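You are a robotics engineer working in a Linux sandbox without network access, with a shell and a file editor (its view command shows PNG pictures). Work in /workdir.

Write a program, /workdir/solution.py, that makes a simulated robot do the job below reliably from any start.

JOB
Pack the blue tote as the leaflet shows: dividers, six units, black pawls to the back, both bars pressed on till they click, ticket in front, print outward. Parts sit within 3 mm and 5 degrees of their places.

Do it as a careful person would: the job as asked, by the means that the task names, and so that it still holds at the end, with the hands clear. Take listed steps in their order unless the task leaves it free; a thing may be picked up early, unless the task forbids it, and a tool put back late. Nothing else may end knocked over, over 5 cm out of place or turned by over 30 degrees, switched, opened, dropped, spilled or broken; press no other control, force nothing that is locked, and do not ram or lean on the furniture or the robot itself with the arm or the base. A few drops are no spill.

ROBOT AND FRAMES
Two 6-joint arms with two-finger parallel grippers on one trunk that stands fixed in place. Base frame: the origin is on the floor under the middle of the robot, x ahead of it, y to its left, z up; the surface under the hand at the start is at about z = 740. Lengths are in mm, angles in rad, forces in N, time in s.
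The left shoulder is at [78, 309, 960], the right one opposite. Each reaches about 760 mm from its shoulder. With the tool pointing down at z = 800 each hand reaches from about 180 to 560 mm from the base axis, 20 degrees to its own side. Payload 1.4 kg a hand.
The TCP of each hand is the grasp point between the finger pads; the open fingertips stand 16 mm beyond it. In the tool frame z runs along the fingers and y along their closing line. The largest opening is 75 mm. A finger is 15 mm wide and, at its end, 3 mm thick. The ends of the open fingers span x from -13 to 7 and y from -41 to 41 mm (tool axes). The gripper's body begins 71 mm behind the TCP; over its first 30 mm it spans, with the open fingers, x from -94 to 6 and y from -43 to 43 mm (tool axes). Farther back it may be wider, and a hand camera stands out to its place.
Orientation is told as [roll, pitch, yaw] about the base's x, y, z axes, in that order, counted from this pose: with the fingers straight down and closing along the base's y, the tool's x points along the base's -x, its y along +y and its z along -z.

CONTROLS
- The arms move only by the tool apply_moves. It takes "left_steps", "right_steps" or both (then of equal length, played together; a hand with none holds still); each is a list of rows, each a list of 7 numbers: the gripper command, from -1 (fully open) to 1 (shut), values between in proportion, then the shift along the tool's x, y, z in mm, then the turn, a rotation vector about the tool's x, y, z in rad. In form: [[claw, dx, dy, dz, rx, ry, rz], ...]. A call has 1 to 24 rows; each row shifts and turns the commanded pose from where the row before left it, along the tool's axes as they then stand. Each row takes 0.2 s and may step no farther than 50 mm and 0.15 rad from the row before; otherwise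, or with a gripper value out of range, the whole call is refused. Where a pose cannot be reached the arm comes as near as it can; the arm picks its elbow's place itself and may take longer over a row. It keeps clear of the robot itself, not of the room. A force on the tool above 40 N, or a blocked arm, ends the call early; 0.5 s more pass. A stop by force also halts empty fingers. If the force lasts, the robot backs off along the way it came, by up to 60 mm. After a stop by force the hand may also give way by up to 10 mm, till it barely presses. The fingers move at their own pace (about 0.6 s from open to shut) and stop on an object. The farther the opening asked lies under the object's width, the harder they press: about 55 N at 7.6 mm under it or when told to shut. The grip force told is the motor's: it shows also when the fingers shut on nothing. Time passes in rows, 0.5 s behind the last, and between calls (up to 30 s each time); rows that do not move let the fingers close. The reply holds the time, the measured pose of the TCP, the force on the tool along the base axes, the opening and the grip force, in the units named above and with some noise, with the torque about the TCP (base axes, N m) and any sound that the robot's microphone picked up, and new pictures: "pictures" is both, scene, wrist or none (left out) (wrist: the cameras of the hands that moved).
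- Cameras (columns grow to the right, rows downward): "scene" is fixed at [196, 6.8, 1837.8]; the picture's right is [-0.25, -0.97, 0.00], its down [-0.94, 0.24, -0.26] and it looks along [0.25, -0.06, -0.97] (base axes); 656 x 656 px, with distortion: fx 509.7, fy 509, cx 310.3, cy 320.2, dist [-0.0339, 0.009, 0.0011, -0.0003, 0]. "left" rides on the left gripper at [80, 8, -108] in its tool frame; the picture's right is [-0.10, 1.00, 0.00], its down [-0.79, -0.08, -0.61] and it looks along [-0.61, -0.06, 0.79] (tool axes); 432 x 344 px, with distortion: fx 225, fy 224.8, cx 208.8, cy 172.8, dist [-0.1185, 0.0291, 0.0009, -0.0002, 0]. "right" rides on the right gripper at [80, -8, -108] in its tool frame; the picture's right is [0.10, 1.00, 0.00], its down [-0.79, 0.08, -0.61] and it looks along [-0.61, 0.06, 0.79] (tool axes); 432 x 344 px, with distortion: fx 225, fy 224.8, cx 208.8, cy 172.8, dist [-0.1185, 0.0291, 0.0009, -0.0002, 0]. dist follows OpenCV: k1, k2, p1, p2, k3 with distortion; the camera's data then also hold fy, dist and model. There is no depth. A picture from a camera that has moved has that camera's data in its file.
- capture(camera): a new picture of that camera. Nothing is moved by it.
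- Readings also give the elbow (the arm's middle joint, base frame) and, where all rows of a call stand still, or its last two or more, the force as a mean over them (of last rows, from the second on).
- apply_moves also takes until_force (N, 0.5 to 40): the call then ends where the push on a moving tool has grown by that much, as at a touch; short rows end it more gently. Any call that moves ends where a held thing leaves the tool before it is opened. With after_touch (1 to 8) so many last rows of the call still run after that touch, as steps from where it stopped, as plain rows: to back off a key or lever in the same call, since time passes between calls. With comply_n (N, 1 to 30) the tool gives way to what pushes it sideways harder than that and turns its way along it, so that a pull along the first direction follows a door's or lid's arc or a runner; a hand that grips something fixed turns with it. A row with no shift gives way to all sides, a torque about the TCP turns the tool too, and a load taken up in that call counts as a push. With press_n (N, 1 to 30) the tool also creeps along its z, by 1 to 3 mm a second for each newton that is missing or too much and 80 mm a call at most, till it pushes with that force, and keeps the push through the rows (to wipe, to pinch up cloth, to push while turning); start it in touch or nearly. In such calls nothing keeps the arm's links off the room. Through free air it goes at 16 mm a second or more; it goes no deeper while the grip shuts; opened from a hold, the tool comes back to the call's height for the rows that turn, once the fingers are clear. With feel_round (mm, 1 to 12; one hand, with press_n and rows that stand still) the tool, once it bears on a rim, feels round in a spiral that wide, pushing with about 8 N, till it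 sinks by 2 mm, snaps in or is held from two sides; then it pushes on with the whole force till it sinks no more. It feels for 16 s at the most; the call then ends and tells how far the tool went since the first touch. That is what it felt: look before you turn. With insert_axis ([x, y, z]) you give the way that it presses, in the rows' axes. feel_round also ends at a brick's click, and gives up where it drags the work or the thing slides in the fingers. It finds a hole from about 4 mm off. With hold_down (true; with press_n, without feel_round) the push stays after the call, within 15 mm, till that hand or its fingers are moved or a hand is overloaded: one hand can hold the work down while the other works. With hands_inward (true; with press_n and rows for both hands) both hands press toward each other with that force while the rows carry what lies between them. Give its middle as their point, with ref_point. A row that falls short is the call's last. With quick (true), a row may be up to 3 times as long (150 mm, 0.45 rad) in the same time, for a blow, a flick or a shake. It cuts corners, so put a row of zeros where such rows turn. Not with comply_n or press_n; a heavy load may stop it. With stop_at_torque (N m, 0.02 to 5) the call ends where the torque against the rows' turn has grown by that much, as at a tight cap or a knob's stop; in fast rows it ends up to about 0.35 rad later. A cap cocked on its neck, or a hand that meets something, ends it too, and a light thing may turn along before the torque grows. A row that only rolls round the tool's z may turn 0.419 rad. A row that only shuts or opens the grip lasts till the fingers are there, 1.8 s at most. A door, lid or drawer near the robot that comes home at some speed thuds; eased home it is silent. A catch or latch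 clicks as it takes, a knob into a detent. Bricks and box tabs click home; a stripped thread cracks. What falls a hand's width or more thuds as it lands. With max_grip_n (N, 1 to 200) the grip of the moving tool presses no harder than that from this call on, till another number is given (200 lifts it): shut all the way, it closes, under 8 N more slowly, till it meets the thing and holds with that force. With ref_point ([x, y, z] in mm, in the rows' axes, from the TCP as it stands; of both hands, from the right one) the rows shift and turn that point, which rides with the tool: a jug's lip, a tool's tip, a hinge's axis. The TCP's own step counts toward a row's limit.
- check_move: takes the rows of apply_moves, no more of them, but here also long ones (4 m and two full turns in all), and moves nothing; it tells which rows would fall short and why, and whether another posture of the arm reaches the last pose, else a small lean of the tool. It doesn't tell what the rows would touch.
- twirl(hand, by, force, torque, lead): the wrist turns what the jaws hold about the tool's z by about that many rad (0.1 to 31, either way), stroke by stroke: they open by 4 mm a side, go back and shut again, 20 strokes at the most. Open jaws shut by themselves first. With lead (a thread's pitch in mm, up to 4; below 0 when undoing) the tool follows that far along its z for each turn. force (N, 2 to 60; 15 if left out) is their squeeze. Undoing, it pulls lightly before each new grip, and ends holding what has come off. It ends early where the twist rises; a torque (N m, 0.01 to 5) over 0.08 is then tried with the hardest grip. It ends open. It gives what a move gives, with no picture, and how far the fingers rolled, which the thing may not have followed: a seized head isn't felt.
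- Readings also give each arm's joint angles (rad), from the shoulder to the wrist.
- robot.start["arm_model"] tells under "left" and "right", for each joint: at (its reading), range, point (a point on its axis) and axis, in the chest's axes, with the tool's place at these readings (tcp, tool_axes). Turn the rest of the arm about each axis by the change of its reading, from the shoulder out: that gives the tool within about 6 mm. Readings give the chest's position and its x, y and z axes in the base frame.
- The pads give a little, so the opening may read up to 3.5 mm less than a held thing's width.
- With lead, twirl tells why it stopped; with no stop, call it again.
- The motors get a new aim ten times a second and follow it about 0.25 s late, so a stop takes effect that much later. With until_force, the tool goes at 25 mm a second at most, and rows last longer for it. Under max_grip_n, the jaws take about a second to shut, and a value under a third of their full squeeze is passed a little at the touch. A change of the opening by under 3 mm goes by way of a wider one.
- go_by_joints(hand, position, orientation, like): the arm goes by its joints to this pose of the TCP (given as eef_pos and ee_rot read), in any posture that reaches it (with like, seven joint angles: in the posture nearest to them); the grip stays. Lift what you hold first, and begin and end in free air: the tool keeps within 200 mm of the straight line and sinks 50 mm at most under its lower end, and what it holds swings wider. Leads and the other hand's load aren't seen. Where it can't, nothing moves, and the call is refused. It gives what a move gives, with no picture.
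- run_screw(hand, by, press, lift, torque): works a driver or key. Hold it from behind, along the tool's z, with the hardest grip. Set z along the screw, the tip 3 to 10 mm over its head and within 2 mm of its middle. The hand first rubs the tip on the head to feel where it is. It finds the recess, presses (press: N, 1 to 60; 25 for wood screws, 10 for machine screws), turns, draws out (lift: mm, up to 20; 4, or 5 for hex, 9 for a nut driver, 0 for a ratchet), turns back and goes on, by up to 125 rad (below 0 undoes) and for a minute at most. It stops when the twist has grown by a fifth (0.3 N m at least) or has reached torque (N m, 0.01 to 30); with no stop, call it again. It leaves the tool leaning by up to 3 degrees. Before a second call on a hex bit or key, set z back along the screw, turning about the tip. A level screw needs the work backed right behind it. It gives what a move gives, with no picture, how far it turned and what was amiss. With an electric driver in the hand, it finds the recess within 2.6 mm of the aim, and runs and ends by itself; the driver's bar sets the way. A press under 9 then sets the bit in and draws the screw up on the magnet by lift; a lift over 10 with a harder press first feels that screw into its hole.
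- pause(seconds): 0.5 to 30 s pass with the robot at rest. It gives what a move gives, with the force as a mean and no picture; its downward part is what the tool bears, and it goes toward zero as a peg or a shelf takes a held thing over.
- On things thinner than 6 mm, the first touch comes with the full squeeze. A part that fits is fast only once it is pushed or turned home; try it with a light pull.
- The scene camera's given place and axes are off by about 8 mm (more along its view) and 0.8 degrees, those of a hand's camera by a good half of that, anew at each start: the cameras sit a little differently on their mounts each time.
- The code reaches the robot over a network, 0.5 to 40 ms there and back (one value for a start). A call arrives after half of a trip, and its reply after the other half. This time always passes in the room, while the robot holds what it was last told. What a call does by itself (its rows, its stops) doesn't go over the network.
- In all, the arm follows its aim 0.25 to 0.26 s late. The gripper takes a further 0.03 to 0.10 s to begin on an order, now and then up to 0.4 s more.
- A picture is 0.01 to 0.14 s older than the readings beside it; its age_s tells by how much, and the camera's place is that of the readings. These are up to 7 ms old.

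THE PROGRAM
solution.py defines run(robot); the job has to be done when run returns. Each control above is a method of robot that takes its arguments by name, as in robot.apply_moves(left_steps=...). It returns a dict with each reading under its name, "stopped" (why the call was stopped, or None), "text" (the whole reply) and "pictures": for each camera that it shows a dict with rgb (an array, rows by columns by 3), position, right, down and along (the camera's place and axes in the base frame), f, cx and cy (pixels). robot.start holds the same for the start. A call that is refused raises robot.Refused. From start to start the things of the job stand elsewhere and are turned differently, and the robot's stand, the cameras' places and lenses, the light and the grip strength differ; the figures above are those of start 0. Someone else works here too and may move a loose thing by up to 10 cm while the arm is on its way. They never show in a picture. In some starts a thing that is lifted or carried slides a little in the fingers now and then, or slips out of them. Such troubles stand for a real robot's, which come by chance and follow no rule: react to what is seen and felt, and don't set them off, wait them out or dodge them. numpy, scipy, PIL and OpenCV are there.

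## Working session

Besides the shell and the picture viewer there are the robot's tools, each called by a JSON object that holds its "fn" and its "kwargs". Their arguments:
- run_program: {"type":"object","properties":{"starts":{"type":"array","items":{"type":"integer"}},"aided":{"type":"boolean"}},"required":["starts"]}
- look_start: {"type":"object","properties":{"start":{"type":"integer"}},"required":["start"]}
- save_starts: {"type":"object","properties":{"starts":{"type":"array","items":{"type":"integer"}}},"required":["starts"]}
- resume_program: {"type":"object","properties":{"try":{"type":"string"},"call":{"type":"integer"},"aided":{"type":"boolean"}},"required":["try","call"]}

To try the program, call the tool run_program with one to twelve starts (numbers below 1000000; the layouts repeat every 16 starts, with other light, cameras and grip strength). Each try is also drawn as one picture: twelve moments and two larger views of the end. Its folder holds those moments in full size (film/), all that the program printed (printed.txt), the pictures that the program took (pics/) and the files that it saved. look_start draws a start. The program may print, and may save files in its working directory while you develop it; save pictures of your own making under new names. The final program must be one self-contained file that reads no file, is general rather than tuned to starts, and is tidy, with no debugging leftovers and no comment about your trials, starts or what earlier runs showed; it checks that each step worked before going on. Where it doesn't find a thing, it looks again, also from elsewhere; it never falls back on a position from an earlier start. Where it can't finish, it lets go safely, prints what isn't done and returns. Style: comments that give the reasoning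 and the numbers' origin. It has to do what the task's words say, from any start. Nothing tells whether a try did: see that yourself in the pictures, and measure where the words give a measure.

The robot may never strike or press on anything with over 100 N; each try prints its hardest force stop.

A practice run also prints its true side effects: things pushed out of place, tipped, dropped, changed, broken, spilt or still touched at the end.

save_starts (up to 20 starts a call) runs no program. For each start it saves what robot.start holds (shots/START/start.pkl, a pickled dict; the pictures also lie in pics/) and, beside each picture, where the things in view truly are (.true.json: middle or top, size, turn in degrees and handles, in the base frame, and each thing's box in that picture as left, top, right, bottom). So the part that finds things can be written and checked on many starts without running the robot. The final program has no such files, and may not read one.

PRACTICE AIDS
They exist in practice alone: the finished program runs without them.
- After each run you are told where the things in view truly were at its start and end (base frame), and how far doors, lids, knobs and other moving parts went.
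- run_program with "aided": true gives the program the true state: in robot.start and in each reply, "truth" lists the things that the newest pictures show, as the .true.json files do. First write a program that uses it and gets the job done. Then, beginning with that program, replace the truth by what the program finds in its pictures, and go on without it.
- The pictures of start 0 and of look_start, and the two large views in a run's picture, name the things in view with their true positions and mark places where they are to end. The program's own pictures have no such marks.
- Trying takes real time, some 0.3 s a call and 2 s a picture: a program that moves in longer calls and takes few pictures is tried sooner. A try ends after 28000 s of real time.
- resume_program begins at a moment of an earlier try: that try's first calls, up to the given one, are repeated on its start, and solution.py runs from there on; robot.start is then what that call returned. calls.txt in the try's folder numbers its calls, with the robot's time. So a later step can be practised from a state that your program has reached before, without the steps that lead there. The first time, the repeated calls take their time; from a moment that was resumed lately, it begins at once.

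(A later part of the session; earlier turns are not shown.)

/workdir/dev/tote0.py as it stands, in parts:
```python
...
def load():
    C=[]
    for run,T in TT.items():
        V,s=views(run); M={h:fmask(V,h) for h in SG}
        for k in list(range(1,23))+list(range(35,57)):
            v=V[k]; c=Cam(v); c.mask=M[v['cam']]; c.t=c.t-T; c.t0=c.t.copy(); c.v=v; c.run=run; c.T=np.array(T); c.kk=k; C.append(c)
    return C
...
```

```bash
cd /workdir/dev; cat > tk.py <<'E'
import pickle,re,sys,numpy as np
for run in sys.argv[2:]:
    d=f'/workdir/runs/{run}'; L=[x for x in pickle.load(open(d+'/log.pkl','rb')) if x[0]!='note']; on=False; T=None
    for l in open(d+'/log.txt'):
        if 'PICK' in l:
            on=sys.argv[1] in l
            if on: print(run,l[l.index('tip'):].strip())
        if on and ' load ' in l:
            c=int(l[1:].split()[0]); tr=(L[c][2].get('truth') or [])+(L[c-1][2].get('truth') or [])
            ref=[x for k in range(c,0,-1) for x in (L[k][2].get('truth') or []) if 'tote' in x['name']][0]
            t=[x for x in tr if sys.argv[1] in x['name']]; e=l.split('load')[1].split('inhand')[0]
            z=float(re.findall(r'-?\d+\.?\d*',e)[2])
            if t and z<75: t=max(t,key=lambda x:-abs(x['centre'][1]-ref['centre'][1])); print('  ',c,e,'true',t['centre'][0]-ref['centre'][0],t['centre'][1]-ref['centre'][1],t['foot_top_z'][0]-740,t['yaw'],t['tilt'],ref['yaw'])
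E
python tk.py ticket 017_start30 017_start21 017_start24 017_start31 017_start16 | cut -c1-130
```

```text
017_start30 tip [ 0.   0.  55.1] lean 10
   699  True [-112.5    0.8   58.4] r[ 0.7 -0.4 89.7]  true -112.0 -2.0 59.0 -90.0 0 -90.0
   712  True [-106.6    1.    54.8] r[ 0.1 -0.6 90. ]  true -107.0 -1.0 55.0 -90.0 0 -90.0
   718  True [-111.8   -0.3   61.2] r[ 0.6 -0.5 89.9]  true -112.0 -4.0 61.0 -90.0 1 -90.0
   730  True [-108.3    0.8   54.3] r[-0.1 -0.3 90. ]  true -109.0 -2.0 54.0 -90.0 2 -90.0
   739  True [-112.8    0.5   57.2] r[ 0.5  0.1 89.8]  true -112.0 -3.0 57.0 -90.0 2 -90.0
   748  True [-107.9    1.5   53.9] r[-0.  -0.  89.9]  true -108.0 -2.0 53.0 -90.0 2 -90.0
   754  True [-112.7   -2.6   58.9] r[-0.   0.7 89.8]  true -112.0 -6.0 58.0 -90.0 3 -90.0
   764  True [-107.6   -1.7   53.6] r[-0.5  0.2 90. ]  true -108.0 -4.0 53.0 -90.0 3 -90.0
   771  True [-112.9    0.1   59.5] r[-0.1  0.1 90. ]  true -113.0 -2.0 59.0 -90.0 2 -90.0
   782  True [-107.     2.3   54.4] r[ 0.  -1.  89.8]  true -108.0 0.0 54.0 -90.0 1 -90.0
   790  True [-110.9    0.7   59.3] r[ 0.4  0.1 89.9]  true -111.0 -2.0 59.0 -90.0 2 -90.0
   800  True [-106.4    0.6   54. ] r[ 0.1 -0.1 89.9]  true -108.0 -2.0 53.0 -90.0 2 -90.0
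   806  True [-110.3    0.5   62. ] r[ 0.1 -0.4 89.8]  true -111.0 -3.0 60.0 -90.0 4 -90.0
   818  True [-107.5   -0.2   52.7] r[-0.5  0.4 89.9]  true -109.0 -3.0 51.0 -90.0 4 -90.0
   824  True [-111.3    0.6   60.4] r[ 0.3 -0.1 89.8]  true -112.0 -3.0 59.0 -90.0 4 -90.0
   835  True [-108.2    0.4   52. ] r[-0.2  0.2 89.9]  true -109.0 -3.0 51.0 -90.0 4 -90.0
017_start21 tip [ 0.   0.  55.1] lean 10
   473  True [-111.9   -1.5   61. ] r[ 0. -0. 90.]  true -112.0 -2.0 61.0 -90.0 0 -90.0
   483  True [-108.9   -3.    55.2] r[-0.2  0.3 90. ]  true -109.0 -3.0 55.0 -90.0 1 -90.0
   492  True [-112.3   -0.8   61.1] r[-0.5  0.2 90.1]  true -113.0 -1.0 61.0 -90.0 1 -90.0
   507  True [-107.8   -0.8   55.8] r[-0.3  0.2 90. ]  true -108.0 -1.0 56.0 -90.0 0 -90.0
   517  True [-110.6    0.4   62. ] r[-0.2 -0.4 89.9]  true -111.0 1.0 62.0 -90.0 0 -90.0
   533  True [-107.4    0.3   13.7] r[ 0.  -0.3 90. ]  true -108.0 0.0 14.0 -90.0 0 -90.0
017_start24 tip [ 0.   0.  55.1] lean 10
   484  True [-115.6   -3.2   54.7] r[-0.1  1.1 90.2]  true -115.0 -2.0 54.0 -90.0 2 -90.0
   496  True [-107.     0.4   58.8] r[ 0.1 -0.4 89.8]  true -107.0 1.0 59.0 -90.0 0 -90.0
   505  True [-112.6    0.8   60.4] r[ 0.1 -0.3 90. ]  true -113.0 1.0 61.0 -90.0 0 -90.0
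   517  True [-104.8    2.1   63.6] r[-0.2 -1.2 90.1]  true -106.0 2.0 64.0 -90.0 1 -90.0
   527  True [-112.5    1.3   59.5] r[ 0.1  0.2 90. ]  true -112.0 3.0 60.0 -90.0 1 -90.0
   540  True [-108.1    0.7   13.7] r[ 0.3 -0.3 89.9]  true -108.0 1.0 14.0 -90.0 0 -90.0
017_start31 tip [ 0.   0.  55.1] lean 10
   520  True [-112.8   -0.9   54.8] r[-0.1  0.4 90. ]  true -112.0 0.0 54.0 -90.0 1 -90.0
   533  True [-106.5    1.2   55.8] r[-0.2 -0.6 90.1]  true -108.0 2.0 56.0 -90.0 0 -90.0
   542  True [-110.2   -0.    56.3] r[-0.1 -0.  89.7]  true -110.0 1.0 56.0 -91.0 0 -90.0
   556  True [-105.     2.7   68.1] r[-0.2 -0.7 90. ]  true -105.0 3.0 68.0 -90.0 0 -90.0
   565  True [-110.1    2.2   61.3] r[-0.1 -0.3 90. ]  true -110.0 4.0 61.0 -91.0 0 -90.0
   581  True [-107.6   -0.5   14.1] r[-0.1  0.4 90. ]  true -108.0 1.0 14.0 -91.0 1 -90.0
017_start16 tip [ 0.   0.  54.6] lean 5
   589  True [-112.    -0.7   62.1] r[-0.2 -0.  90.1]  true -112.0 -1.0 62.0 -91.0 1 -91.0
   608  True [-111.5   -0.2   61.7] r[-0.2  0.2 89.9]  true -112.0 0.0 61.0 -92.0 0 -91.0
   620  True [-108.     0.3   55.7] r[ 0.1 -0.4 90.1]  true -109.0 -1.0 56.0 -91.0 0 -91.0
   630  True [-112.6   -0.4   60.5] r[-0.  -0.1 90. ]  true -113.0 2.0 60.0 -92.0 0 -91.0
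   647  True [-107.7    0.6   13.5] r[ 0.2 -0.4 90. ]  true -109.0 3.0 14.0 -92.0 0 -91.0
```

```bash
cd /workdir; wc -l src/*.py; cat src/a_geom.py src/b_shapes.py
```

```text
  200 src/a_geom.py
  293 src/b_shapes.py
  329 src/c_vision.py
  323 src/d_arm.py
  147 src/e_bench.py
   86 src/e_parts.py
  167 src/f_find.py
  203 src/g_hands.py
  208 src/h_job.py
 1956 total
import collections
import contextlib
import functools
import itertools

import cv2
import numpy as np
from scipy.ndimage import gaussian_filter1d, maximum_filter1d
from scipy.spatial import ConvexHull
from scipy.spatial.transform import Rotation

# ----------------------------------------------------------------------------
# Poses (4 x 4 matrices, mm) and the arms' kinematics
# ----------------------------------------------------------------------------

DEG = np.pi / 180
DOWN = np.diag([-1.0, 1.0, -1.0])  # the tool's axes at roll = pitch = yaw = 0
UP = np.array([0.0, 0.0, 1.0])
SIDE = {"left": 1, "right": -1}


def rot(vector):
    return cv2.Rodrigues(np.array(vector, float))[0]


def rotvec(matrix):
    return Rotation.from_matrix(matrix).as_rotvec()


def pose(position=(0, 0, 0), axes=None):
    out = np.eye(4)
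    out[:3, 3] = position
    if axes is not None:
        out[:3, :3] = axes
    return out


def flat(x, y, z, yaw=0.0):
    return pose((x, y, z), rot((0, 0, yaw)))


def inv(frame):
    return pose(-frame[:3, :3].T @ frame[:3, 3], frame[:3, :3].T)


def place(frame, points):
    return np.asarray(points, float) @ frame[:3, :3].T + frame[:3, 3]


def shifted(frame, shift):
    return pose(frame[:3, 3] + shift, frame[:3, :3])


def yaw_of(frame):
    return np.arctan2(frame[1, 0], frame[0, 0])


def wrap(angle):
    return (angle + np.pi) % (2 * np.pi) - np.pi


def unit_vectors(vectors):
    return vectors / (np.linalg.norm(vectors, axis=-1, keepdims=True) + 1e-12)


def hand_axes(yaw, lean=0.0):
    """Tool axes with a level closing line; a positive lean points the fingers ahead."""
    return rot((0, 0, yaw)) @ rot((0, -lean, 0)) @ DOWN


# Link sizes: robot.start["arm_model"] turned back to all readings zero.
UPPER_ARM = 264.0
FOREARM = np.hypot(60.0, 245.0)
FOREARM_BEND = np.arctan2(60.0, 245.0)
WRIST_LINK = 74.0
WRIST_IN_TOOL = np.array([-44.0, 0.0, -166.3])  # where the last two axes cross
JOINT_LOW = np.array([-2.58, -1.535, 0.035, -1.535, 0.035, -2.059])
JOINT_HIGH = np.array([3.01, 2.059, 3.054, 1.535, 3.106, 2.059])
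# A straight elbow (0.24) spans 516 mm. At 0.52 the span is 511 mm, and the
# command can still lead the joint by its friction.
ELBOW_LOW = 0.52


def shoulder(side):
    return np.array([60.0, 300.0 * side, 960.0])


def forward(side, joints):
    """The tool's pose, and a point on and the direction of each joint's axis."""
    steps = [(0, 0, 0), (20, 0, 0), (0, 0, UPPER_ARM), (-60, 0, 245), (0, 0, WRIST_LINK), (0, 0, 0)]
    local = [(0, 0, -side), (0, 1, 0), (0, 1, 0), (0, 1, 0), (-side, 0, 0), (0, 1, 0)]
    at, axes = shoulder(side), np.eye(3)
    points, directions = np.zeros((6, 3)), np.zeros((6, 3))
    for k in range(6):
        at = at + axes @ steps[k]
        points[k], directions[k] = at, axes @ local[k]
        axes = axes @ rot(np.multiply(local[k], joints[k]))
    axes = axes @ np.array([[1, 0, 0], [0, 0, -side], [0, side, 0]])
    return pose(at - axes @ WRIST_IN_TOOL, axes), points, directions


def inverse(side, tool):
    """Joint angles with the elbow up, for one pose or an array of them. Beyond reach the
    elbow's angle falls below its range."""
    wrist = tool[..., :3, :3] @ WRIST_IN_TOOL + tool[..., :3, 3] - shoulder(side)
    swing = np.arctan2(wrist[..., 1], wrist[..., 0])
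    out = np.stack([np.cos(swing), np.sin(swing), 0 * swing], -1)
    x, z = tool[..., :3, 0], tool[..., :3, 2]
    aside = np.arcsin(np.clip(z[..., 1] * out[..., 0] - z[..., 0] * out[..., 1], -1, 1))
    pitch = np.arctan2((z * out).sum(-1), z[..., 2]) % (2 * np.pi)
    ahead = (wrist * out).sum(-1) - 20 - WRIST_LINK * np.sin(pitch)
    above = wrist[..., 2] - WRIST_LINK * np.cos(pitch)
    cosine = (ahead**2 + above**2 - UPPER_ARM**2 - FOREARM**2) / (2 * UPPER_ARM * FOREARM)
    bend = np.arccos(np.clip(cosine, -1, 1))
    lift = np.arctan2(ahead, above) - np.arctan2(
        FOREARM * np.sin(bend), UPPER_ARM + FOREARM * np.cos(bend))
    elbow = bend + FOREARM_BEND
    level = np.cos(pitch)[..., None] * out - np.sin(pitch)[..., None] * UP
    roll = np.arctan2((np.cross(level, x) * z).sum(-1), (level * x).sum(-1))
    return np.stack([-side * swing, lift, elbow - np.maximum(cosine - 1, 0), pitch - lift - elbow,
                     np.pi / 2 + side * aside, -side * roll], -1)


def joint_margin(joints):
    """How far the joints stay inside the range used here (rad; below 0: outside).

    0.04 rad at each end is left for the command's lead over the friction.
    """
    inside = np.minimum(joints - JOINT_LOW, JOINT_HIGH - joints).min(-1) - 0.04
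    return np.minimum(inside, joints[..., 2] - ELBOW_LOW)


def gravity_torques(tool, points, directions):
    """Torque of the arm's own weight at each joint (N m), from rough link masses."""
    centres = [(points[1] + points[2]) / 2, (points[2] + points[3]) / 2, points[4],
               place(tool, (-35, 0, -100))]
    torques = np.zeros(6)
    for centre, mass, last in zip(centres, (1.4, 1.0, 0.8, 0.7), (2, 3, 4, 6)):
        lever = centre - points[:last]
        torques[:last] += 9.81e-3 * mass * (
            lever[:, 0] * directions[:last, 1] - lever[:, 1] * directions[:last, 0])
    return torques


# ----------------------------------------------------------------------------
# One Kalman filter for everything that is not known exactly
# ----------------------------------------------------------------------------


class Belief:
    """Mean and covariance of all unknowns: the arms' errors and the things' poses.

    Frames report their pose together with a 6 x n matrix that tells how they
    move (shift at the origin, then turn) when the unknowns change.
    """

    def __init__(self):
        self.mean = np.zeros(0)
        self.cov = np.zeros((0, 0))

    def add(self, sigmas):
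        block = slice(len(self.mean), len(self.mean) + len(sigmas))
        self.mean = np.r_[self.mean, np.zeros(len(sigmas))]
        self.cov = np.pad(self.cov, (0, len(sigmas)))
        self.reset(block, sigmas)
        return block

    def copy(self):
        return self.mean.copy(), self.cov.copy()

    def restore(self, state):
        self.mean, self.cov = (part.copy() for part in state)

    def reset(self, block, sigmas):
        self.fade(block, np.zeros(len(sigmas)), sigmas)

    def fade(self, block, keep, sigmas):
        """Keep only a share of what is known of a block; the rest goes back to its prior."""
        self.mean[block] *= keep
        self.cov[block] *= keep[:, None]
        self.cov[:, block] *= keep
        self.loosen(block, np.sqrt(1 - keep**2) * sigmas)

    def loosen(self, block, sigmas):
        self.cov[block, block] += np.diag(np.square(sigmas))

    def tie(self, block, index, gains):
        """Let a block follow another unknown, besides its own spread."""
        self.cov[block] += np.outer(gains, self.cov[index])
        self.cov[:, block] += np.outer(self.cov[:, index], gains)

    def frame(self, parent, motion, nominal, block):
        """A frame that lies at nominal in its parent, but for the errors in block."""
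        error = self.mean[block]
        frame = parent @ pose(nominal[:3, 3] + error[:3], rot(error[3:]) @ nominal[:3, :3])
        motion = np.zeros((6, len(self.mean))) if motion is None else motion.copy()
        axes = parent[:3, :3]
        motion[:3, block] = np.c_[axes, np.cross(frame[:3, 3], axes.T).T]
        motion[3:, block] = np.c_[np.zeros((3, 3)), axes]
        return frame, motion


# ----------------------------------------------------------------------------
# Shapes: convex solids for what hides what, and edges to find in pictures
# ----------------------------------------------------------------------------

# Typical colours (RGB) in the cameras' pictures; only their hue and rough brightness count.
COLOURS = {"blue": (50, 90, 190), "grey": (120, 120, 124), "plate": (100, 100, 103),
           "white": (215, 205, 215), "yellow": (235, 200, 70), "black": (45, 45, 45),
           "green": (70, 130, 70), "wood": (180, 130, 100), "other": (150, 145, 145)}
MATERIAL = {name: k for k, name in enumerate(COLOURS)}
RGB = np.array(list(COLOURS.values()), float)


class Shape:
    """A rigid shape in its own frame."""

    def __init__(self):
        self.solids, self.materials, self.corners = [], [], []
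        self.points, self.tangents = np.zeros((0, 3)), np.zeros((0, 3))
        self.weights, self.edge_ids = np.zeros(0), np.zeros(0, int)

    def hull(self, corners, material):
        corners = np.array(corners, float)
        planes = np.unique(ConvexHull(corners).equations.round(4) + 0.0, axis=0)
        self.solids.append(planes[np.argsort(-planes[:, 2])])  # the top face comes first
        self.materials.append(MATERIAL[material])
        self.corners.append(corners)
        self.planes = np.concatenate(self.solids).astype(np.float32)
        self.firsts = np.cumsum([0] + [len(solid) for solid in self.solids[:-1]])
        self.low = np.concatenate(self.corners).min(0)
        self.high = np.concatenate(self.corners).max(0)

    def box(self, xs, ys, zs, material):
        self.hull(list(itertools.product(xs, ys, zs)), material)

    def prism(self, outline, zs, material):
        self.hull([(x, y, z) for x, y in outline for z in zs], material)

    def cylinder(self, x, y, radius, zs, material):
        self.prism(ring(x, y, radius, 12), zs, material)

    def add_edge(self, points, tangents, weight):
        """Samples on one edge err together, so a long edge counts as about three samples."""
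        share = weight * min(1.0, 3 / len(points))
        self.edge_ids = np.r_[self.edge_ids, np.full(len(points), self.edge_ids.max(initial=-1) + 1)]
        self.points = np.r_[self.points, points]
        self.tangents = np.r_[self.tangents, unit_vectors(tangents)]
        self.weights = np.r_[self.weights, np.full(len(points), share)]

    def line(self, start, end, weight=1.0, spacing=6.0):
        span = np.subtract(end, start, dtype=float)
        count = max(1, round(np.linalg.norm(span) / spacing))
        along = (np.arange(count)[:, None] + 0.5) / count
        self.add_edge(start + along * span, np.tile(span, (count, 1)), weight)

    def curve(self, points, weight=1.0):
        points = np.array(points, float)
        self.add_edge((points[1:] + points[:-1]) / 2, np.diff(points, axis=0), weight)

    def circle(self, x, y, z, radius, weight=1.0, count=16):
        points = np.c_[ring(x, y, radius, count), np.full(count, z)]
        self.add_edge(points, np.roll(points, -1, 0) - np.roll(points, 1, 0), 2 * weight)

    def trace(self, origin, rays):
        """Where each ray first enters the shape (in ray lengths), the material there,
        and whether that is a top face."""
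        depth = np.full(len(rays), np.inf)
        material, top = np.zeros(len(rays), int), np.zeros(len(rays), bool)
        slabs = (np.array([self.low, self.high]) - origin)[:, None] / (rays + 1e-9)
        near = np.nonzero(np.maximum(slabs.min(0).max(1), 0) < slabs.max(0).min(1))[0]
        if len(near):
            slope = rays[near].astype(np.float32) @ self.planes[:, :3].T
            slope[slope == 0] = 1e-9
            reach = -(self.planes[:, :3] @ origin.astype(np.float32) + self.planes[:, 3]) / slope
            enter = np.maximum.reduceat(np.where(slope < 0, reach, -np.inf), self.firsts, 1)
            leave = np.minimum.reduceat(np.where(slope > 0, reach, np.inf), self.firsts, 1)
            enter[(enter >= leave) | (enter < 0)] = np.inf
            first, rows = enter.argmin(1), np.arange(len(near))
            depth[near] = enter[rows, first]
            material[near] = np.array(self.materials)[first]
            top[near] = reach[rows, self.firsts[first]] == enter[rows, first]
        return depth, material, top

    def outline(self):
        """Points on the solids' edges, some 6 mm apart."""
        points = []
        for corners in self.corners:
            pairs = {pair for face in ConvexHull(corners).simplices
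                     for pair in itertools.combinations(sorted(face), 2)}
            for a, b in corners[list(pairs)]:
                points.append(np.linspace(a, b, int(np.linalg.norm(b - a) / 6) + 2))
        points = np.concatenate(points)
        return points[np.unique(np.round(points / 3), axis=0, return_index=True)[1]]

    def distance(self, points):
        """A lower bound of each point's distance from the shape (below 0: inside)."""
        heights = points @ self.planes[:, :3].T + self.planes[:, 3]
        return np.maximum.reduceat(heights, self.firsts, 1).min(1)


def ring(x, y, radius, count):
    angles = np.arange(count) * 2 * np.pi / count
    return np.c_[x + radius * np.cos(angles), y + radius * np.sin(angles)]


def finger_shape(sign, carriage):
    """A finger in the tool's frame, at opening 0: a blade that thickens toward its root.

    The corners were triangulated from the hand cameras' pictures at several openings.
    The finger on the camera's side has its carriage in front.
    """
    shape, mirror = Shape(), np.array([1, sign, 1])
    tip, bend = (6, 2.9, 16.5), (6.3, 7.5, -10.9)
    knee, top = ((5.5, 24, -48.5), (3.1, 25.7, -68)) if carriage else ((6.4, 24.9, -53.1), (6.4, 25, -61.2))
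    heel, flank, root = (-7, -0.3, 14), (-29.4, 1, -10.9), (-75, 3.6, -62)
    shape.hull(mirror * [tip, (6, 0, 16.5), heel, (-7, 2.4, 14), bend, (6.3, 0, -10.9), flank,
                         (-29.4, 6.5, -10.9)], "black")
    shape.hull(mirror * [bend, (6.3, 0, -10.9), flank, knee, top, (top[0], 2, top[2]), root,
                         (-75, *top[1:]), (-75, 2, top[2])], "black")
    for start, end in ((tip, bend), (bend, knee), (knee, top), (heel, root), (top, (-30, *top[1:]))):
        trim = 0.1 * np.subtract(end, start)
        shape.line(mirror * (start + trim), mirror * (end - trim), spacing=3)
    if carriage:
        shape.box((1, 5), (-35 * sign, 20 * sign), (-70, -61.6), "black")
        shape.line((5, -35 * sign, -70), (5, -35 * sign, -66), spacing=2)
    return shape


def palm_shape(side):
    """The gripper's body (sizes from the task), the wrist, and the camera on its stalk."""
    shape = Shape()
    shape.box((-94, 1), (-43, 43), (-101, -70.5), "black")
    shape.line((1, -32 * side, -70.5), (1, -5 * side, -70.5), spacing=3)
    shape.cylinder(-44, 0, 33, (-200, -101), "black")
    shape.box((-20, 80), (8 * side - 9, 8 * side + 9), (-132, -116), "black")
    shape.hull(place(pose((80, 8 * side, -108), rot((0, -0.657, 0))),
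                     list(itertools.product((-14, 14), (-14, 14), (-26, -1)))), "black")
    return shape


TABLE_Z = 740.0  # given in the task

# The tote, measured on close-up pictures. Its frame lies in the middle of its
# underside, x toward the back (the leaflet), y to the left.
TOTE_X, TOTE_Y, TOTE_RIM = 106.0, 134.4, 64.0
WALL, FLOOR = 2.5, 4.0
SLOT_Y, SLOT_TOP, POCKET_TOP = 44.5, 58.0, 55.0
SOCKET_X, SOCKET_Y = 114.0, 89.0


def tote_shape():
    shape = Shape()
    shape.box((-TOTE_X, TOTE_X), (-TOTE_Y, TOTE_Y), (0, FLOOR), "blue")
    in_x, in_y = TOTE_X - WALL, TOTE_Y - WALL
    for s in (1, -1):
        shape.box((s * in_x, s * TOTE_X), (-TOTE_Y, TOTE_Y), (0, TOTE_RIM), "blue")
        shape.box((-TOTE_X, TOTE_X), (s * in_y, s * TOTE_Y), (0, TOTE_RIM), "blue")
        shape.line((s * TOTE_X, -128, TOTE_RIM), (s * TOTE_X, 128, TOTE_RIM), 1.5, 8)
        shape.line((s * in_x, -126, TOTE_RIM), (s * in_x, 126, TOTE_RIM), 0.5, 8)
        shape.line((-98, s * in_y, TOTE_RIM), (98, s * in_y, TOTE_RIM), 0.5, 8)
        shape.box((-70, 70), (s * TOTE_Y, s * 144.6), (59, TOTE_RIM), "blue")  # the handle
        shape.line((-66, s * 144.6, TOTE_RIM), (66, s * 144.6, TOTE_RIM), 0.7, 8)
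        shape.box((-112, -TOTE_X), (s * 32, s * 41), (10, POCKET_TOP), "blue")  # the pocket's side
        shape.box((-5, 5), (s * 126.5, s * in_y), (FLOOR, SLOT_TOP), "blue")  # ribs
        for t in (1, -1):
            shape.box((s * 98, s * in_x), (t * 39.5, t * 49.5), (FLOOR, SLOT_TOP), "blue")
            shape.line((t * 74, s * TOTE_Y, TOTE_RIM), (t * 102, s * TOTE_Y, TOTE_RIM), 0.7, 7)
            shape.line((t * 70, s * 137, TOTE_RIM), (t * 70, s * 143, TOTE_RIM), 0.4, 3)
            shape.line((s * 105.7, t * 134.1, 10), (s * 105.7, t * 134.1, 58), 0.3, 8)
            shape.cylinder(s * SOCKET_X, t * SOCKET_Y, 8.2, (48, TOTE_RIM), "blue")
            shape.circle(s * SOCKET_X, t * SOCKET_Y, TOTE_RIM, 8.2)
            shape.circle(s * SOCKET_X, t * SOCKET_Y, TOTE_RIM, 4.1, 0.7, 12)
    shape.box((-112, -TOTE_X), (-41, 41), (10, 19), "blue")
    return shape


# A unit's frame lies under its tube, x toward the side of the pawl.
UNIT_TOP, UNIT_BODY, TUBE_RADIUS = 54.0, 28.5, 12.6
PAWL = (28.3, -18.8)


def unit_shape():
    shape, radius = Shape(), 32.3
    angles = np.linspace(-np.pi / 2, np.pi / 2, 13)
    arc = radius * np.c_[np.cos(angles), np.sin(angles)]
    front = np.array([(-38.2, radius), (-43.7, 18), (-45.2, 0), (-44.7, -20), (-49.3, -radius)])
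    shape.prism(np.r_[arc, front[:4], [(-44.7, -radius)]], (13.5, UNIT_BODY), "white")
    shape.prism([front[3], front[4], (-40, -radius)], (13.5, UNIT_BODY), "white")
    front = np.c_[[np.interp(np.arange(13) / 3, range(5), column) for column in front.T]].T
    for z, weight in ((UNIT_BODY, 1.0), (13.5, 0.5)):
        for outline in (arc[:7], arc[6:], front):
            shape.curve(np.c_[outline, np.full(len(outline), z)], weight)
        for s in (1, -1):
            shape.line((-34, s * radius, z), (-2, s * radius, z), weight, 4)
    for (x, y), top, outer, inner in (((0, 0), UNIT_TOP + 0.5, TUBE_RADIUS, 10.65), (PAWL, 35.9, 13.5, 11.7)):
        shape.cylinder(x, y, outer, (UNIT_BODY, top), "white")
        shape.cylinder(x, y, inner, (top - 1, top + 0.05), "grey")  # the dark hollow
        shape.circle(x, y, top, outer, 0.5)
        shape.circle(x, y, top, inner)
    shape.cylinder(*PAWL, 8.5, (35, 36.0), "black")
    return shape


# The frames of dividers and ticket lie in the middle of their lower edges, x along them.
LONG, SHORT, DIVIDER_HEIGHT, DIVIDER_THICKNESS = 262.0, 205.0, 50.0, 3.0
TICKET_SIZE, TICKET_THICKNESS = 74.0, 2.0


def divider_shape(length):
    """The long divider has two notches from above, a short one has one from below."""
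    shape, end, half, top = Shape(), length / 2, DIVIDER_THICKNESS / 2, DIVIDER_HEIGHT
    notches = [-SLOT_Y, SLOT_Y] if length == LONG else [0.0]
    mouth = top if length == LONG else 0.0
    ends = np.reshape([-end, *(x + d for x in notches for d in (-2, 2)), end], (-1, 2))
    shape.box((-end, end), (-half, half), (top / 2, top - mouth), "grey")
    for xs in ends:
        shape.box(xs, (-half, half), (top / 2, mouth), "grey")
    for y in (half, -half):
        for low, high in ends:
            shape.line((low + 5, y, top), (high - 5, y, top))
            shape.line((low + 5, y, 0), (high - 5, y, 0), 0.3, 9)
        for s in (1, -1):
            shape.line((s * end, y, 14), (s * end, y, top - 2), 1.0, 4)
            for x in notches:
                shape.line((x + 2 * s, y, top / 2), (x + 2 * s, y, abs(mouth - 7)), 0.4, 4)
    return shape


def ticket_shape():
    """The print, with its green band on top, is on the side of +y."""
    shape, end, half, band = Shape(), TICKET_SIZE / 2, TICKET_THICKNESS / 2, 56.0
    shape.box((-end, end), (-half, half), (0, TICKET_SIZE), "white")
    shape.box((-end, end), (half, half + 0.05), (band, TICKET_SIZE - 0.3), "green")
    shape.line((-34, half, band), (34, half, band), 1.0, 5)
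    for y in (half, -half):
        shape.line((-34, y, TICKET_SIZE), (34, y, TICKET_SIZE), 1.0, 5)
        shape.line((-34, y, 0), (34, y, 0), 0.5, 5)
        for s in (1, -1):
            shape.line((s * end, y, 2), (s * end, y, band - 2), 1.0, 5)
            shape.line((s * end, y, band + 2), (s * end, y, TICKET_SIZE - 2), 0.5, 4)
    return shape


# A bar's frame lies in the middle of its underside, x along it.
BAR_END, BAR_WIDTH, BAR_HEIGHT, PIN_LENGTH = 124.0, 18.0, 12.0, 10.0


def bar_shape():
    shape, half, corner = Shape(), BAR_WIDTH / 2, 5.0
    angles = np.linspace(0, np.pi / 2, 4)
    quarter = np.c_[BAR_END - corner + corner * np.cos(angles), half - corner + corner * np.sin(angles)]
    nose = np.r_[quarter[::-1], quarter * [1, -1]]
    shape.prism(np.r_[nose, -nose], (0, BAR_HEIGHT), "yellow")
    for s in (1, -1):
        shape.cylinder(s * SOCKET_X, 0, 4.0, (-PIN_LENGTH, 0), "yellow")
        for z, weight in ((BAR_HEIGHT, 1.0), (0.0, 0.3)):
            shape.curve(np.c_[s * nose, np.full(len(nose), z)], weight)
            for t in (1, -1):
                shape.line((t * 3, s * half, z), (t * 116, s * half, z), 0.7 * weight, 7)
    return shape


# The rack's frame lies on the table under the middle of its plate, with the tote's axes.
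RACK_TOP, CLIP_TOP = 12.0, 27.0
RACK_FROM_TOTE = (-12.0, -272.5)
LONG_ROW, SHORT_ROWS, BAR_ROWS = 4.5, (80.5, 42.5), (-33.5, -73.5)
SHORT_X, TICKET_CLIP = 35.0, (-112.0, 59.5)


def rack_shape():
    shape, x, y = Shape(), 146.0, 98.0
    shape.box((-x, x), (-y, y), (2.5, RACK_TOP), "plate")
    for s in (1, -1):
        for z, weight in ((RACK_TOP, 1.0), (2.5, 0.4)):
            shape.line((s * x, -90, z), (s * x, 90, z), weight, 8)
            shape.line((-138, s * y, z), (138, s * y, z), weight, 10)
    for row, middle in itertools.product((LONG_ROW, *SHORT_ROWS), (-25, 96)):
        for s in (1, -1):
            shape.box((middle - 8, middle + 8), (row + s * 1.8, row + s * 4), (RACK_TOP, CLIP_TOP), "plate")
    for s in (1, -1):
        shape.box(TICKET_CLIP[0] + s * np.array([1.3, 4]), TICKET_CLIP[1] + np.array([-22.5, 22.5]),
                  (RACK_TOP, CLIP_TOP), "plate")
    return shape


def leaflet_shape():
    """The leaning board with its prop, in the tote's frame; only to keep clear of it."""
    shape = Shape()
    for x in range(149, 281, 12):
        shape.box((x, 300), (-285, 175), (0, 2 * (x + 6 - 147)), "other")
    return shape
```

```bash
cd /workdir; cat src/d_arm.py
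```

```text
# ----------------------------------------------------------------------------
# The arms: where they truly are, and how to bring them to a pose
# ----------------------------------------------------------------------------

# Friction: a joint moves once its command is this far (rad) from the band's middle.
FRICTION = np.array([6.5, 26.5, 17.5, 22.5, 19.5, 14.0]) * 1e-3
BAND_MIDDLE = np.array([-0.5, -4.5, -1.5, -1.5, -0.5, 0.0]) * 1e-3
STIFFNESS = np.array([80, 80, 80, 10, 10, 10.0])  # N m per rad
LEAST_STEP = np.array([0.7, 1.5, 6.0, 1.5, 1.5, 1.5]) * 1e-3  # smaller ones come out by chance
RELUCTANCE = np.array([30, 0, 150, 30, 30, 15.0])  # mm per rad: the elbow is the coarsest to trim
# How links depart from their motors, fitted to hand-camera poses: bend per N m of
# weight, and backlash (the link trails the motor's last motion).
BEND = np.array([0.0, 0.8, 2.5, 1.3, 10.0, 0.0]) * 1e-3
BACKLASH = np.array([2.9, 1.3, 0.0, 1.2, 2.5, 2.5]) * 1e-3
OFFSET_SIGMA = np.array([10, 10, 10, 60, 35, 45]) * 1e-3  # the task: mostly 2 to 6 degrees
SLOP_SIGMA = np.array([1.0, 0.8, 0.8, 1.5, 1.5, 3.0]) * 1e-3  # what the fit leaves
STAND_PITCH = -0.013
OPEN = 75.0


class Trouble(Exception):
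    """A step did not work."""


def tool_reading(reply, name):
    return pose(reply[name + "_eef_pos"],
                Rotation.from_euler("xyz", reply[name + "_ee_rot"]).as_matrix() @ DOWN)


class HandPart:
    """A finger (sign 1 or -1: its side along the tool's y) or the palm (sign 0)."""

    def __init__(self, arm, sign):
        self.arm, self.sign, self.name = arm, sign, f"{arm.name} hand {sign}"
        self.shape = finger_shape(sign, sign == arm.side) if sign else palm_shape(arm.side)

    def locate(self):
        tool, motion = self.arm.locate()
        return tool @ pose((0, self.sign * self.arm.opening / 2, 0)), motion

    @property
    def frame(self):
        return self.locate()[0]


class Arm:
    def __init__(self, rig, name):
        self.rig, self.belief, self.name, self.side = rig, rig.belief, name, SIDE[name]
        start = rig.robot.start
        self.offsets = self.belief.add(OFFSET_SIGMA)
        self.stand_error = self.belief.add([2.5, 3.5, 2.5, 0.002, 0.004, 0.002])
        # The task has the fingertips off by only some millimetres, so the shoulder's
        # place makes up for most of what the wrist's offset does on its 230 mm lever.
        self.belief.tie(self.stand_error, self.offsets.start + 3, [230, 0, -45, 0, 0, 0])
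        self.bend = self.belief.add(0.3 * BEND + 3e-4)
        self.backlash = self.belief.add(np.array([1, 0.5, 0.3, 1, 1, 3]) * 1e-3)
        self.slop = self.belief.add(SLOP_SIGMA)
        self.mount_error = self.belief.add([4, 3, 5, 0.008, 0.008, 0.008])
        self.command = tool_reading(start, name)
        self.mount = inv(self.command) @ camera_pose(start["pictures"][name])
        self.joints = inverse(self.side, self.command)
        self.play = np.zeros(6)  # -1 to 1: the side of its backlash that each motor is on
        self.opening, self.asked_opening = start[name + "_gripper_width"], OPEN
        self.middle, self.friction = BAND_MIDDLE, FRICTION
        self.force, self.held, self.adrift = np.zeros(3), None, False
        self.parts = [HandPart(self, sign) for sign in (1, -1, 0)]

    def advance(self, joints):
        step = joints - self.joints
        self.play = np.clip(self.play + step / 0.003, -1, 1)
        # The unexplained error is new after a joint has gone some 0.15 rad.
        self.belief.fade(self.slop, np.exp(-abs(step) / 0.15), SLOP_SIGMA)
        self.joints = joints

    def read(self, reply):
        reading = tool_reading(reply, self.name)
        self.advance(inverse(self.side, reading))
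        self.opening = reply[self.name + "_gripper_width"]
        self.force = np.array(reply[self.name + "_ft_force"])

    def true_joints(self, joints, play):
        mean = self.belief.mean
        weight = gravity_torques(*forward(self.side, joints))
        return (joints + mean[self.offsets] + mean[self.slop] + (BEND + mean[self.bend]) * weight
                - (BACKLASH + mean[self.backlash]) * play), weight

    def stand(self):
        nominal = pose(shoulder(self.side), rot((0, STAND_PITCH, 0)))
        stand, motion = self.belief.frame(np.eye(4), None, nominal, self.stand_error)
        return stand @ pose(-shoulder(self.side)), motion

    def locate(self, joints=None, play=None):
        """The tool's true pose, and its motion by the unknowns."""
        joints = self.joints if joints is None else joints
        play = self.play if play is None else play
        angles, weight = self.true_joints(joints, play)
        tool, points, directions = forward(self.side, angles)
        base, motion = self.stand()
        directions = directions @ base[:3, :3].T
        twists = np.c_[np.cross(place(base, points), directions), directions].T
        motion[:, self.offsets] = motion[:, self.slop] = twists
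        motion[:, self.bend] = twists * weight
        motion[:, self.backlash] = -twists * play
        return base @ tool, motion

    @property
    def tool(self):
        return self.locate()[0]

    def locate_camera(self):
        return self.belief.frame(*self.locate(), self.mount, self.mount_error)

    def view(self, picture):
        """A picture tells the camera's read pose more finely than a reply tells the tool's."""
        self.advance(inverse(self.side, camera_pose(picture) @ inv(self.mount)))
        return View(picture, self.locate_camera)

    def joints_for(self, tool, play=0.0):
        """The readings at which the tool truly has this pose."""
        angles = inverse(self.side, inv(self.stand()[0]) @ tool)
        joints = angles - self.belief.mean[self.offsets]
        return joints + angles - self.true_joints(joints, play)[0]

    def margin(self, tools):
        return joint_margin(inverse(self.side, inv(self.stand()[0]) @ tools) - self.belief.mean[self.offsets])

    def outline(self, opening, signs=(1, -1, 0)):
        """Points on the hand's parts, in the tool's frame."""
        return np.concatenate([part.shape.outline + (0, part.sign * opening / 2, 0)
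                               for part in self.parts if part.sign in signs])

    def balls(self, joints):
        """Centres and radii of balls that cover the arm: its links first, then the hand."""
        tool, points, _ = forward(self.side, joints + self.belief.mean[self.offsets])
        tool, points = self.stand()[0] @ tool, place(self.stand()[0], points)
        links = [np.linspace(points[k], points[k + 1], n) for k, n in ((1, 6), (2, 6), (3, 2))]
        hand = place(tool, [(-44, 0, -125), (-65, 0, -80), (-10, 0, -85), (-20, 0, -35), (0, 0, 0),
                            (45, 0, -122), (86, 0, -118)])
        return np.concatenate(links + [hand]), np.r_[[45] * 6, [42] * 6, 40, 40, 45, 65, 65, 60, 42, 25, 30]

    def rows_to(self, joints):
        """Rows that take the command to these joint angles, each within a row's limits."""
        goal = forward(self.side, joints)[0]
        turn = rotvec(self.command[:3, :3].T @ goal[:3, :3])
        shift = goal[:3, 3] - self.command[:3, 3]
        count = int(max(np.linalg.norm(shift) / 49, np.linalg.norm(turn) / 0.148)) + 1
        rows = [[self.claw, *((self.command[:3, :3] @ rot(turn * k / count)).T @ shift / count).tolist(),
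                 *(turn / count).tolist()] for k in range(count)]
        self.command = goal
        return rows

    def send(self, commands):
        """Play joint commands."""
        rows = [row for joints in commands for row in self.rows_to(joints)]
        for first in range(0, len(rows), 24):
            self.play_rows(rows[first:first + 24])

    def play_rows(self, rows):
        reply = self.rig.call("apply_moves", **{self.name + "_steps": rows})
        if reply["stopped"] or "commanded pose is now" in reply["text"] or "out of reach" in reply["text"]:
            self.command, self.adrift = tool_reading(reply, self.name), True
            if self.held and "left the tool" in reply["text"]:
                self.held.lose()
            raise Trouble(f"the {self.name} arm did not get there: {reply['stopped']}")
        if self.held:
            self.check_grip()

    def check_grip(self):
        """The pads give, so the opening reads up to 3.5 mm under the width; on a sheet, 2."""
        part = self.held
        if not -(4 if part.width > 6 else 2.3) < self.opening - part.width < 2:
            part.lose()
            raise Trouble(f"the {part.name} is not between the fingers")

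    def rehome(self):
        """After a stop the command is known only roughly; in free air this sets it anew."""
        self.command, self.adrift = forward(self.side, self.joints)[0], False
        angles = Rotation.from_matrix(self.command[:3, :3] @ DOWN).as_euler("xyz")
        with contextlib.suppress(self.rig.robot.Refused):
            self.rig.call("go_by_joints", hand=self.name, position=self.command[:3, 3].tolist(),
                          orientation=angles.tolist())

    def follow(self, path, trust=np.inf):
        """Lead each moving joint by its friction; then return the command to the middle of
        the friction band, so that the arm does not creep. A miss of up to trust (mm) is put
        down to friction, a larger one to something in the way."""
        stale = np.exp(-abs(path[-1] - self.joints).max() / 0.6)
        self.middle = BAND_MIDDLE + stale * (self.middle - BAND_MIDDLE)
        commands, heading = [], np.zeros(6)
        for joints in path:
            moving = abs(joints - self.joints) > LEAST_STEP
            heading = np.where(moving, np.sign(joints - self.joints), heading)
            commands.append(joints + self.middle + self.friction * heading)
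            self.advance(np.where(moving, joints, self.joints))
        self.send(commands + 2 * commands[-1:] + [path[-1] + self.middle])
        if np.linalg.norm((forward(self.side, path[-1])[0] - forward(self.side, self.joints)[0])[:3, 3]) < trust:
            self.learn(path[-1] - self.joints, heading)

    def learn(self, miss, heading):
        """What is missed in free air tells where the friction band lies in this posture. A
        miss that hardly moves the tool (under 70 mm per rad: a nearly straight elbow) is
        not chased, for the robot takes poses and not joint angles."""
        tool, motion = self.locate()
        twists = motion[:, self.offsets].T
        slopes = np.c_[twists[:, :3] + np.cross(twists[:, 3:], tool[:3, 3]), 150 * twists[:, 3:]]
        felt = slopes @ slopes.T
        miss = np.linalg.solve(felt + 70**2 * np.eye(6), felt @ miss) * abs(heading)
        miss *= 0.02 / max(abs(miss).max(), 0.02)
        self.middle = np.clip(self.middle + 0.6 * miss, -FRICTION - 0.01, FRICTION + 0.01)
        self.friction = np.clip(self.friction + 0.25 * miss * heading, 0.7 * FRICTION, 1.4 * FRICTION)

    def relax(self):
        """Stop pushing."""
        self.send([self.joints + self.middle])

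    def hovering(self, goal, height):
        """The pose from which the shoulder's lift alone comes down to goal by height."""
        joints = self.joints_for(goal)
        joints[1] -= height / np.linalg.norm((goal[:3, 3] - shoulder(self.side))[:2])
        return self.locate(joints, np.zeros(6))[0]

    def landing(self, goal, keys):
        """Where the shoulder's lift alone brings the key points (tool frame) level with
        goal: the joints there, what the points and the tool's turn then miss, and how
        the joints change that."""
        joints, play = self.joints.copy(), np.where(np.arange(6) == 1, 1.0, self.play)
        for _ in range(3):
            tool, motion = self.locate(joints, play)
            twists, points = motion[:, self.offsets].T, place(tool, keys)
            slopes = twists[:, None, :3] + np.cross(twists[:, None, 3:], points)
            miss = place(goal, keys) - points
            joints[1] += miss[:, 2].mean() / slopes[1, :, 2].mean()
        # Uneven height counts less than a miss sideways, a turn like a miss at 40 mm.
        miss = np.r_[(miss * (1, 1, 0.25)).ravel(), 40 * rotvec(goal[:3, :3] @ tool[:3, :3].T)]
        return joints, miss, np.c_[(slopes * (1, 1, 0.25)).reshape(6, -1), 40 * twists[:, 3:]].T

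    def aim(self, goal, keys, tolerance):
        """Trim the hovering arm for a landing. Joints that stand still keep their angles
        exactly, so this is far finer than a straight move of all joints."""
        for _ in range(7):
            _, miss, slopes = self.landing(goal, keys)
            if abs(miss[:-3]).max() < tolerance:
                return True
            used = np.ones(6, bool)
            for _ in range(2):  # the second time without the steps that are too small to make
                step = np.linalg.lstsq(np.r_[slopes * used, np.diag(RELUCTANCE)], np.r_[miss, np.zeros(6)], None)[0]
                used &= (abs(step) > LEAST_STEP) | (np.arange(6) == 1)
            step[1] = 0.0
            if not step[used].any():
                break
            self.follow([self.joints + step * used])
        return False

    def land(self, goal, keys, beyond):
        """Come down by the shoulder alone, and lean on what is met as if to go beyond (mm)."""
        joints = self.landing(shifted(goal, -beyond * UP), keys)[0]
        count = int(abs(joints[1] - self.joints[1]) / 0.006) + 1
        self.follow(np.linspace(self.joints, joints, count + 1)[1:], trust=0)

    def push(self, point, force):
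        """Bear down on point with this force (N). Each joint is led by the twist of its own
        spring: a command that merely lies deeper would bend the soft wrist and push sideways."""
        twists = self.locate()[1][:, self.offsets].T
        torques = -1e-3 * force * (twists[:, :3] + np.cross(twists[:, 3:], point))[:, 2]
        lead = torques / STIFFNESS + self.friction * np.clip(torques / STIFFNESS / self.friction, -1, 1)
        self.send([self.joints + self.middle + share * lead for share in (0.5, 0.8, 1, 1, 1)])

    def line_path(self, goal, step=20.0, start=None):
        """Straight in the room, to a true pose."""
        start = self.tool if start is None else start
        turn, shift = rotvec(start[:3, :3].T @ goal[:3, :3]), goal[:3, 3] - start[:3, 3]
        count = int(max(np.linalg.norm(shift), 300 * np.linalg.norm(turn)) / step) + 2
        shares = np.sin(0.5 * np.pi * np.arange(1, count + 1) / count)
        poses = [pose(start[:3, 3] + s * shift, start[:3, :3] @ rot(s * turn)) for s in shares]
        path, play, last = [], self.play, self.joints_for(start, self.play)
        for tool in poses:
            play = np.clip(play + (self.joints_for(tool, play) - last) / 0.003, -1, 1)
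            last = self.joints_for(tool, play)
            path.append(last)
        return path

    def tool_for(self, frame):
        """The tool's pose that brings what it holds to frame."""
        return frame @ inv(self.held.frame) @ self.tool

    def move(self, goal, step=20.0, trust=np.inf):
        self.follow(self.line_path(goal, step), trust)

    def set_opening(self, opening):
        self.asked_opening = opening
        self.play_rows([[self.claw, 0, 0, 0, 0, 0, 0]])

    @property
    def claw(self):
        return float(np.clip(1 - 2 * self.asked_opening / OPEN, -1, 1))


def joint_path(corners, step):
    """Straight legs in joint space, each with a gentle start and end."""
    legs = []
    for start, goal in zip(corners, corners[1:]):
        count = int(abs(goal - start).max() / step * 1.4) + 2
        shares = 0.5 - 0.5 * np.cos(np.pi * np.arange(1, count + 1) / count)
        legs.append(start + shares[:, None] * (goal - start))
    return np.concatenate(legs)


class Rig:
    """The robot with its cameras, and the belief about it and about the things."""

    def __init__(self, robot):
        self.robot, self.belief = robot, Belief()
        self.arms = {name: Arm(self, name) for name in SIDE}
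        self.heard = ""

    def call(self, control, **arguments):
        reply = getattr(self.robot, control)(**arguments)
        for arm in self.arms.values():
            arm.read(reply)
        self.heard += reply["text"]
        return reply
```

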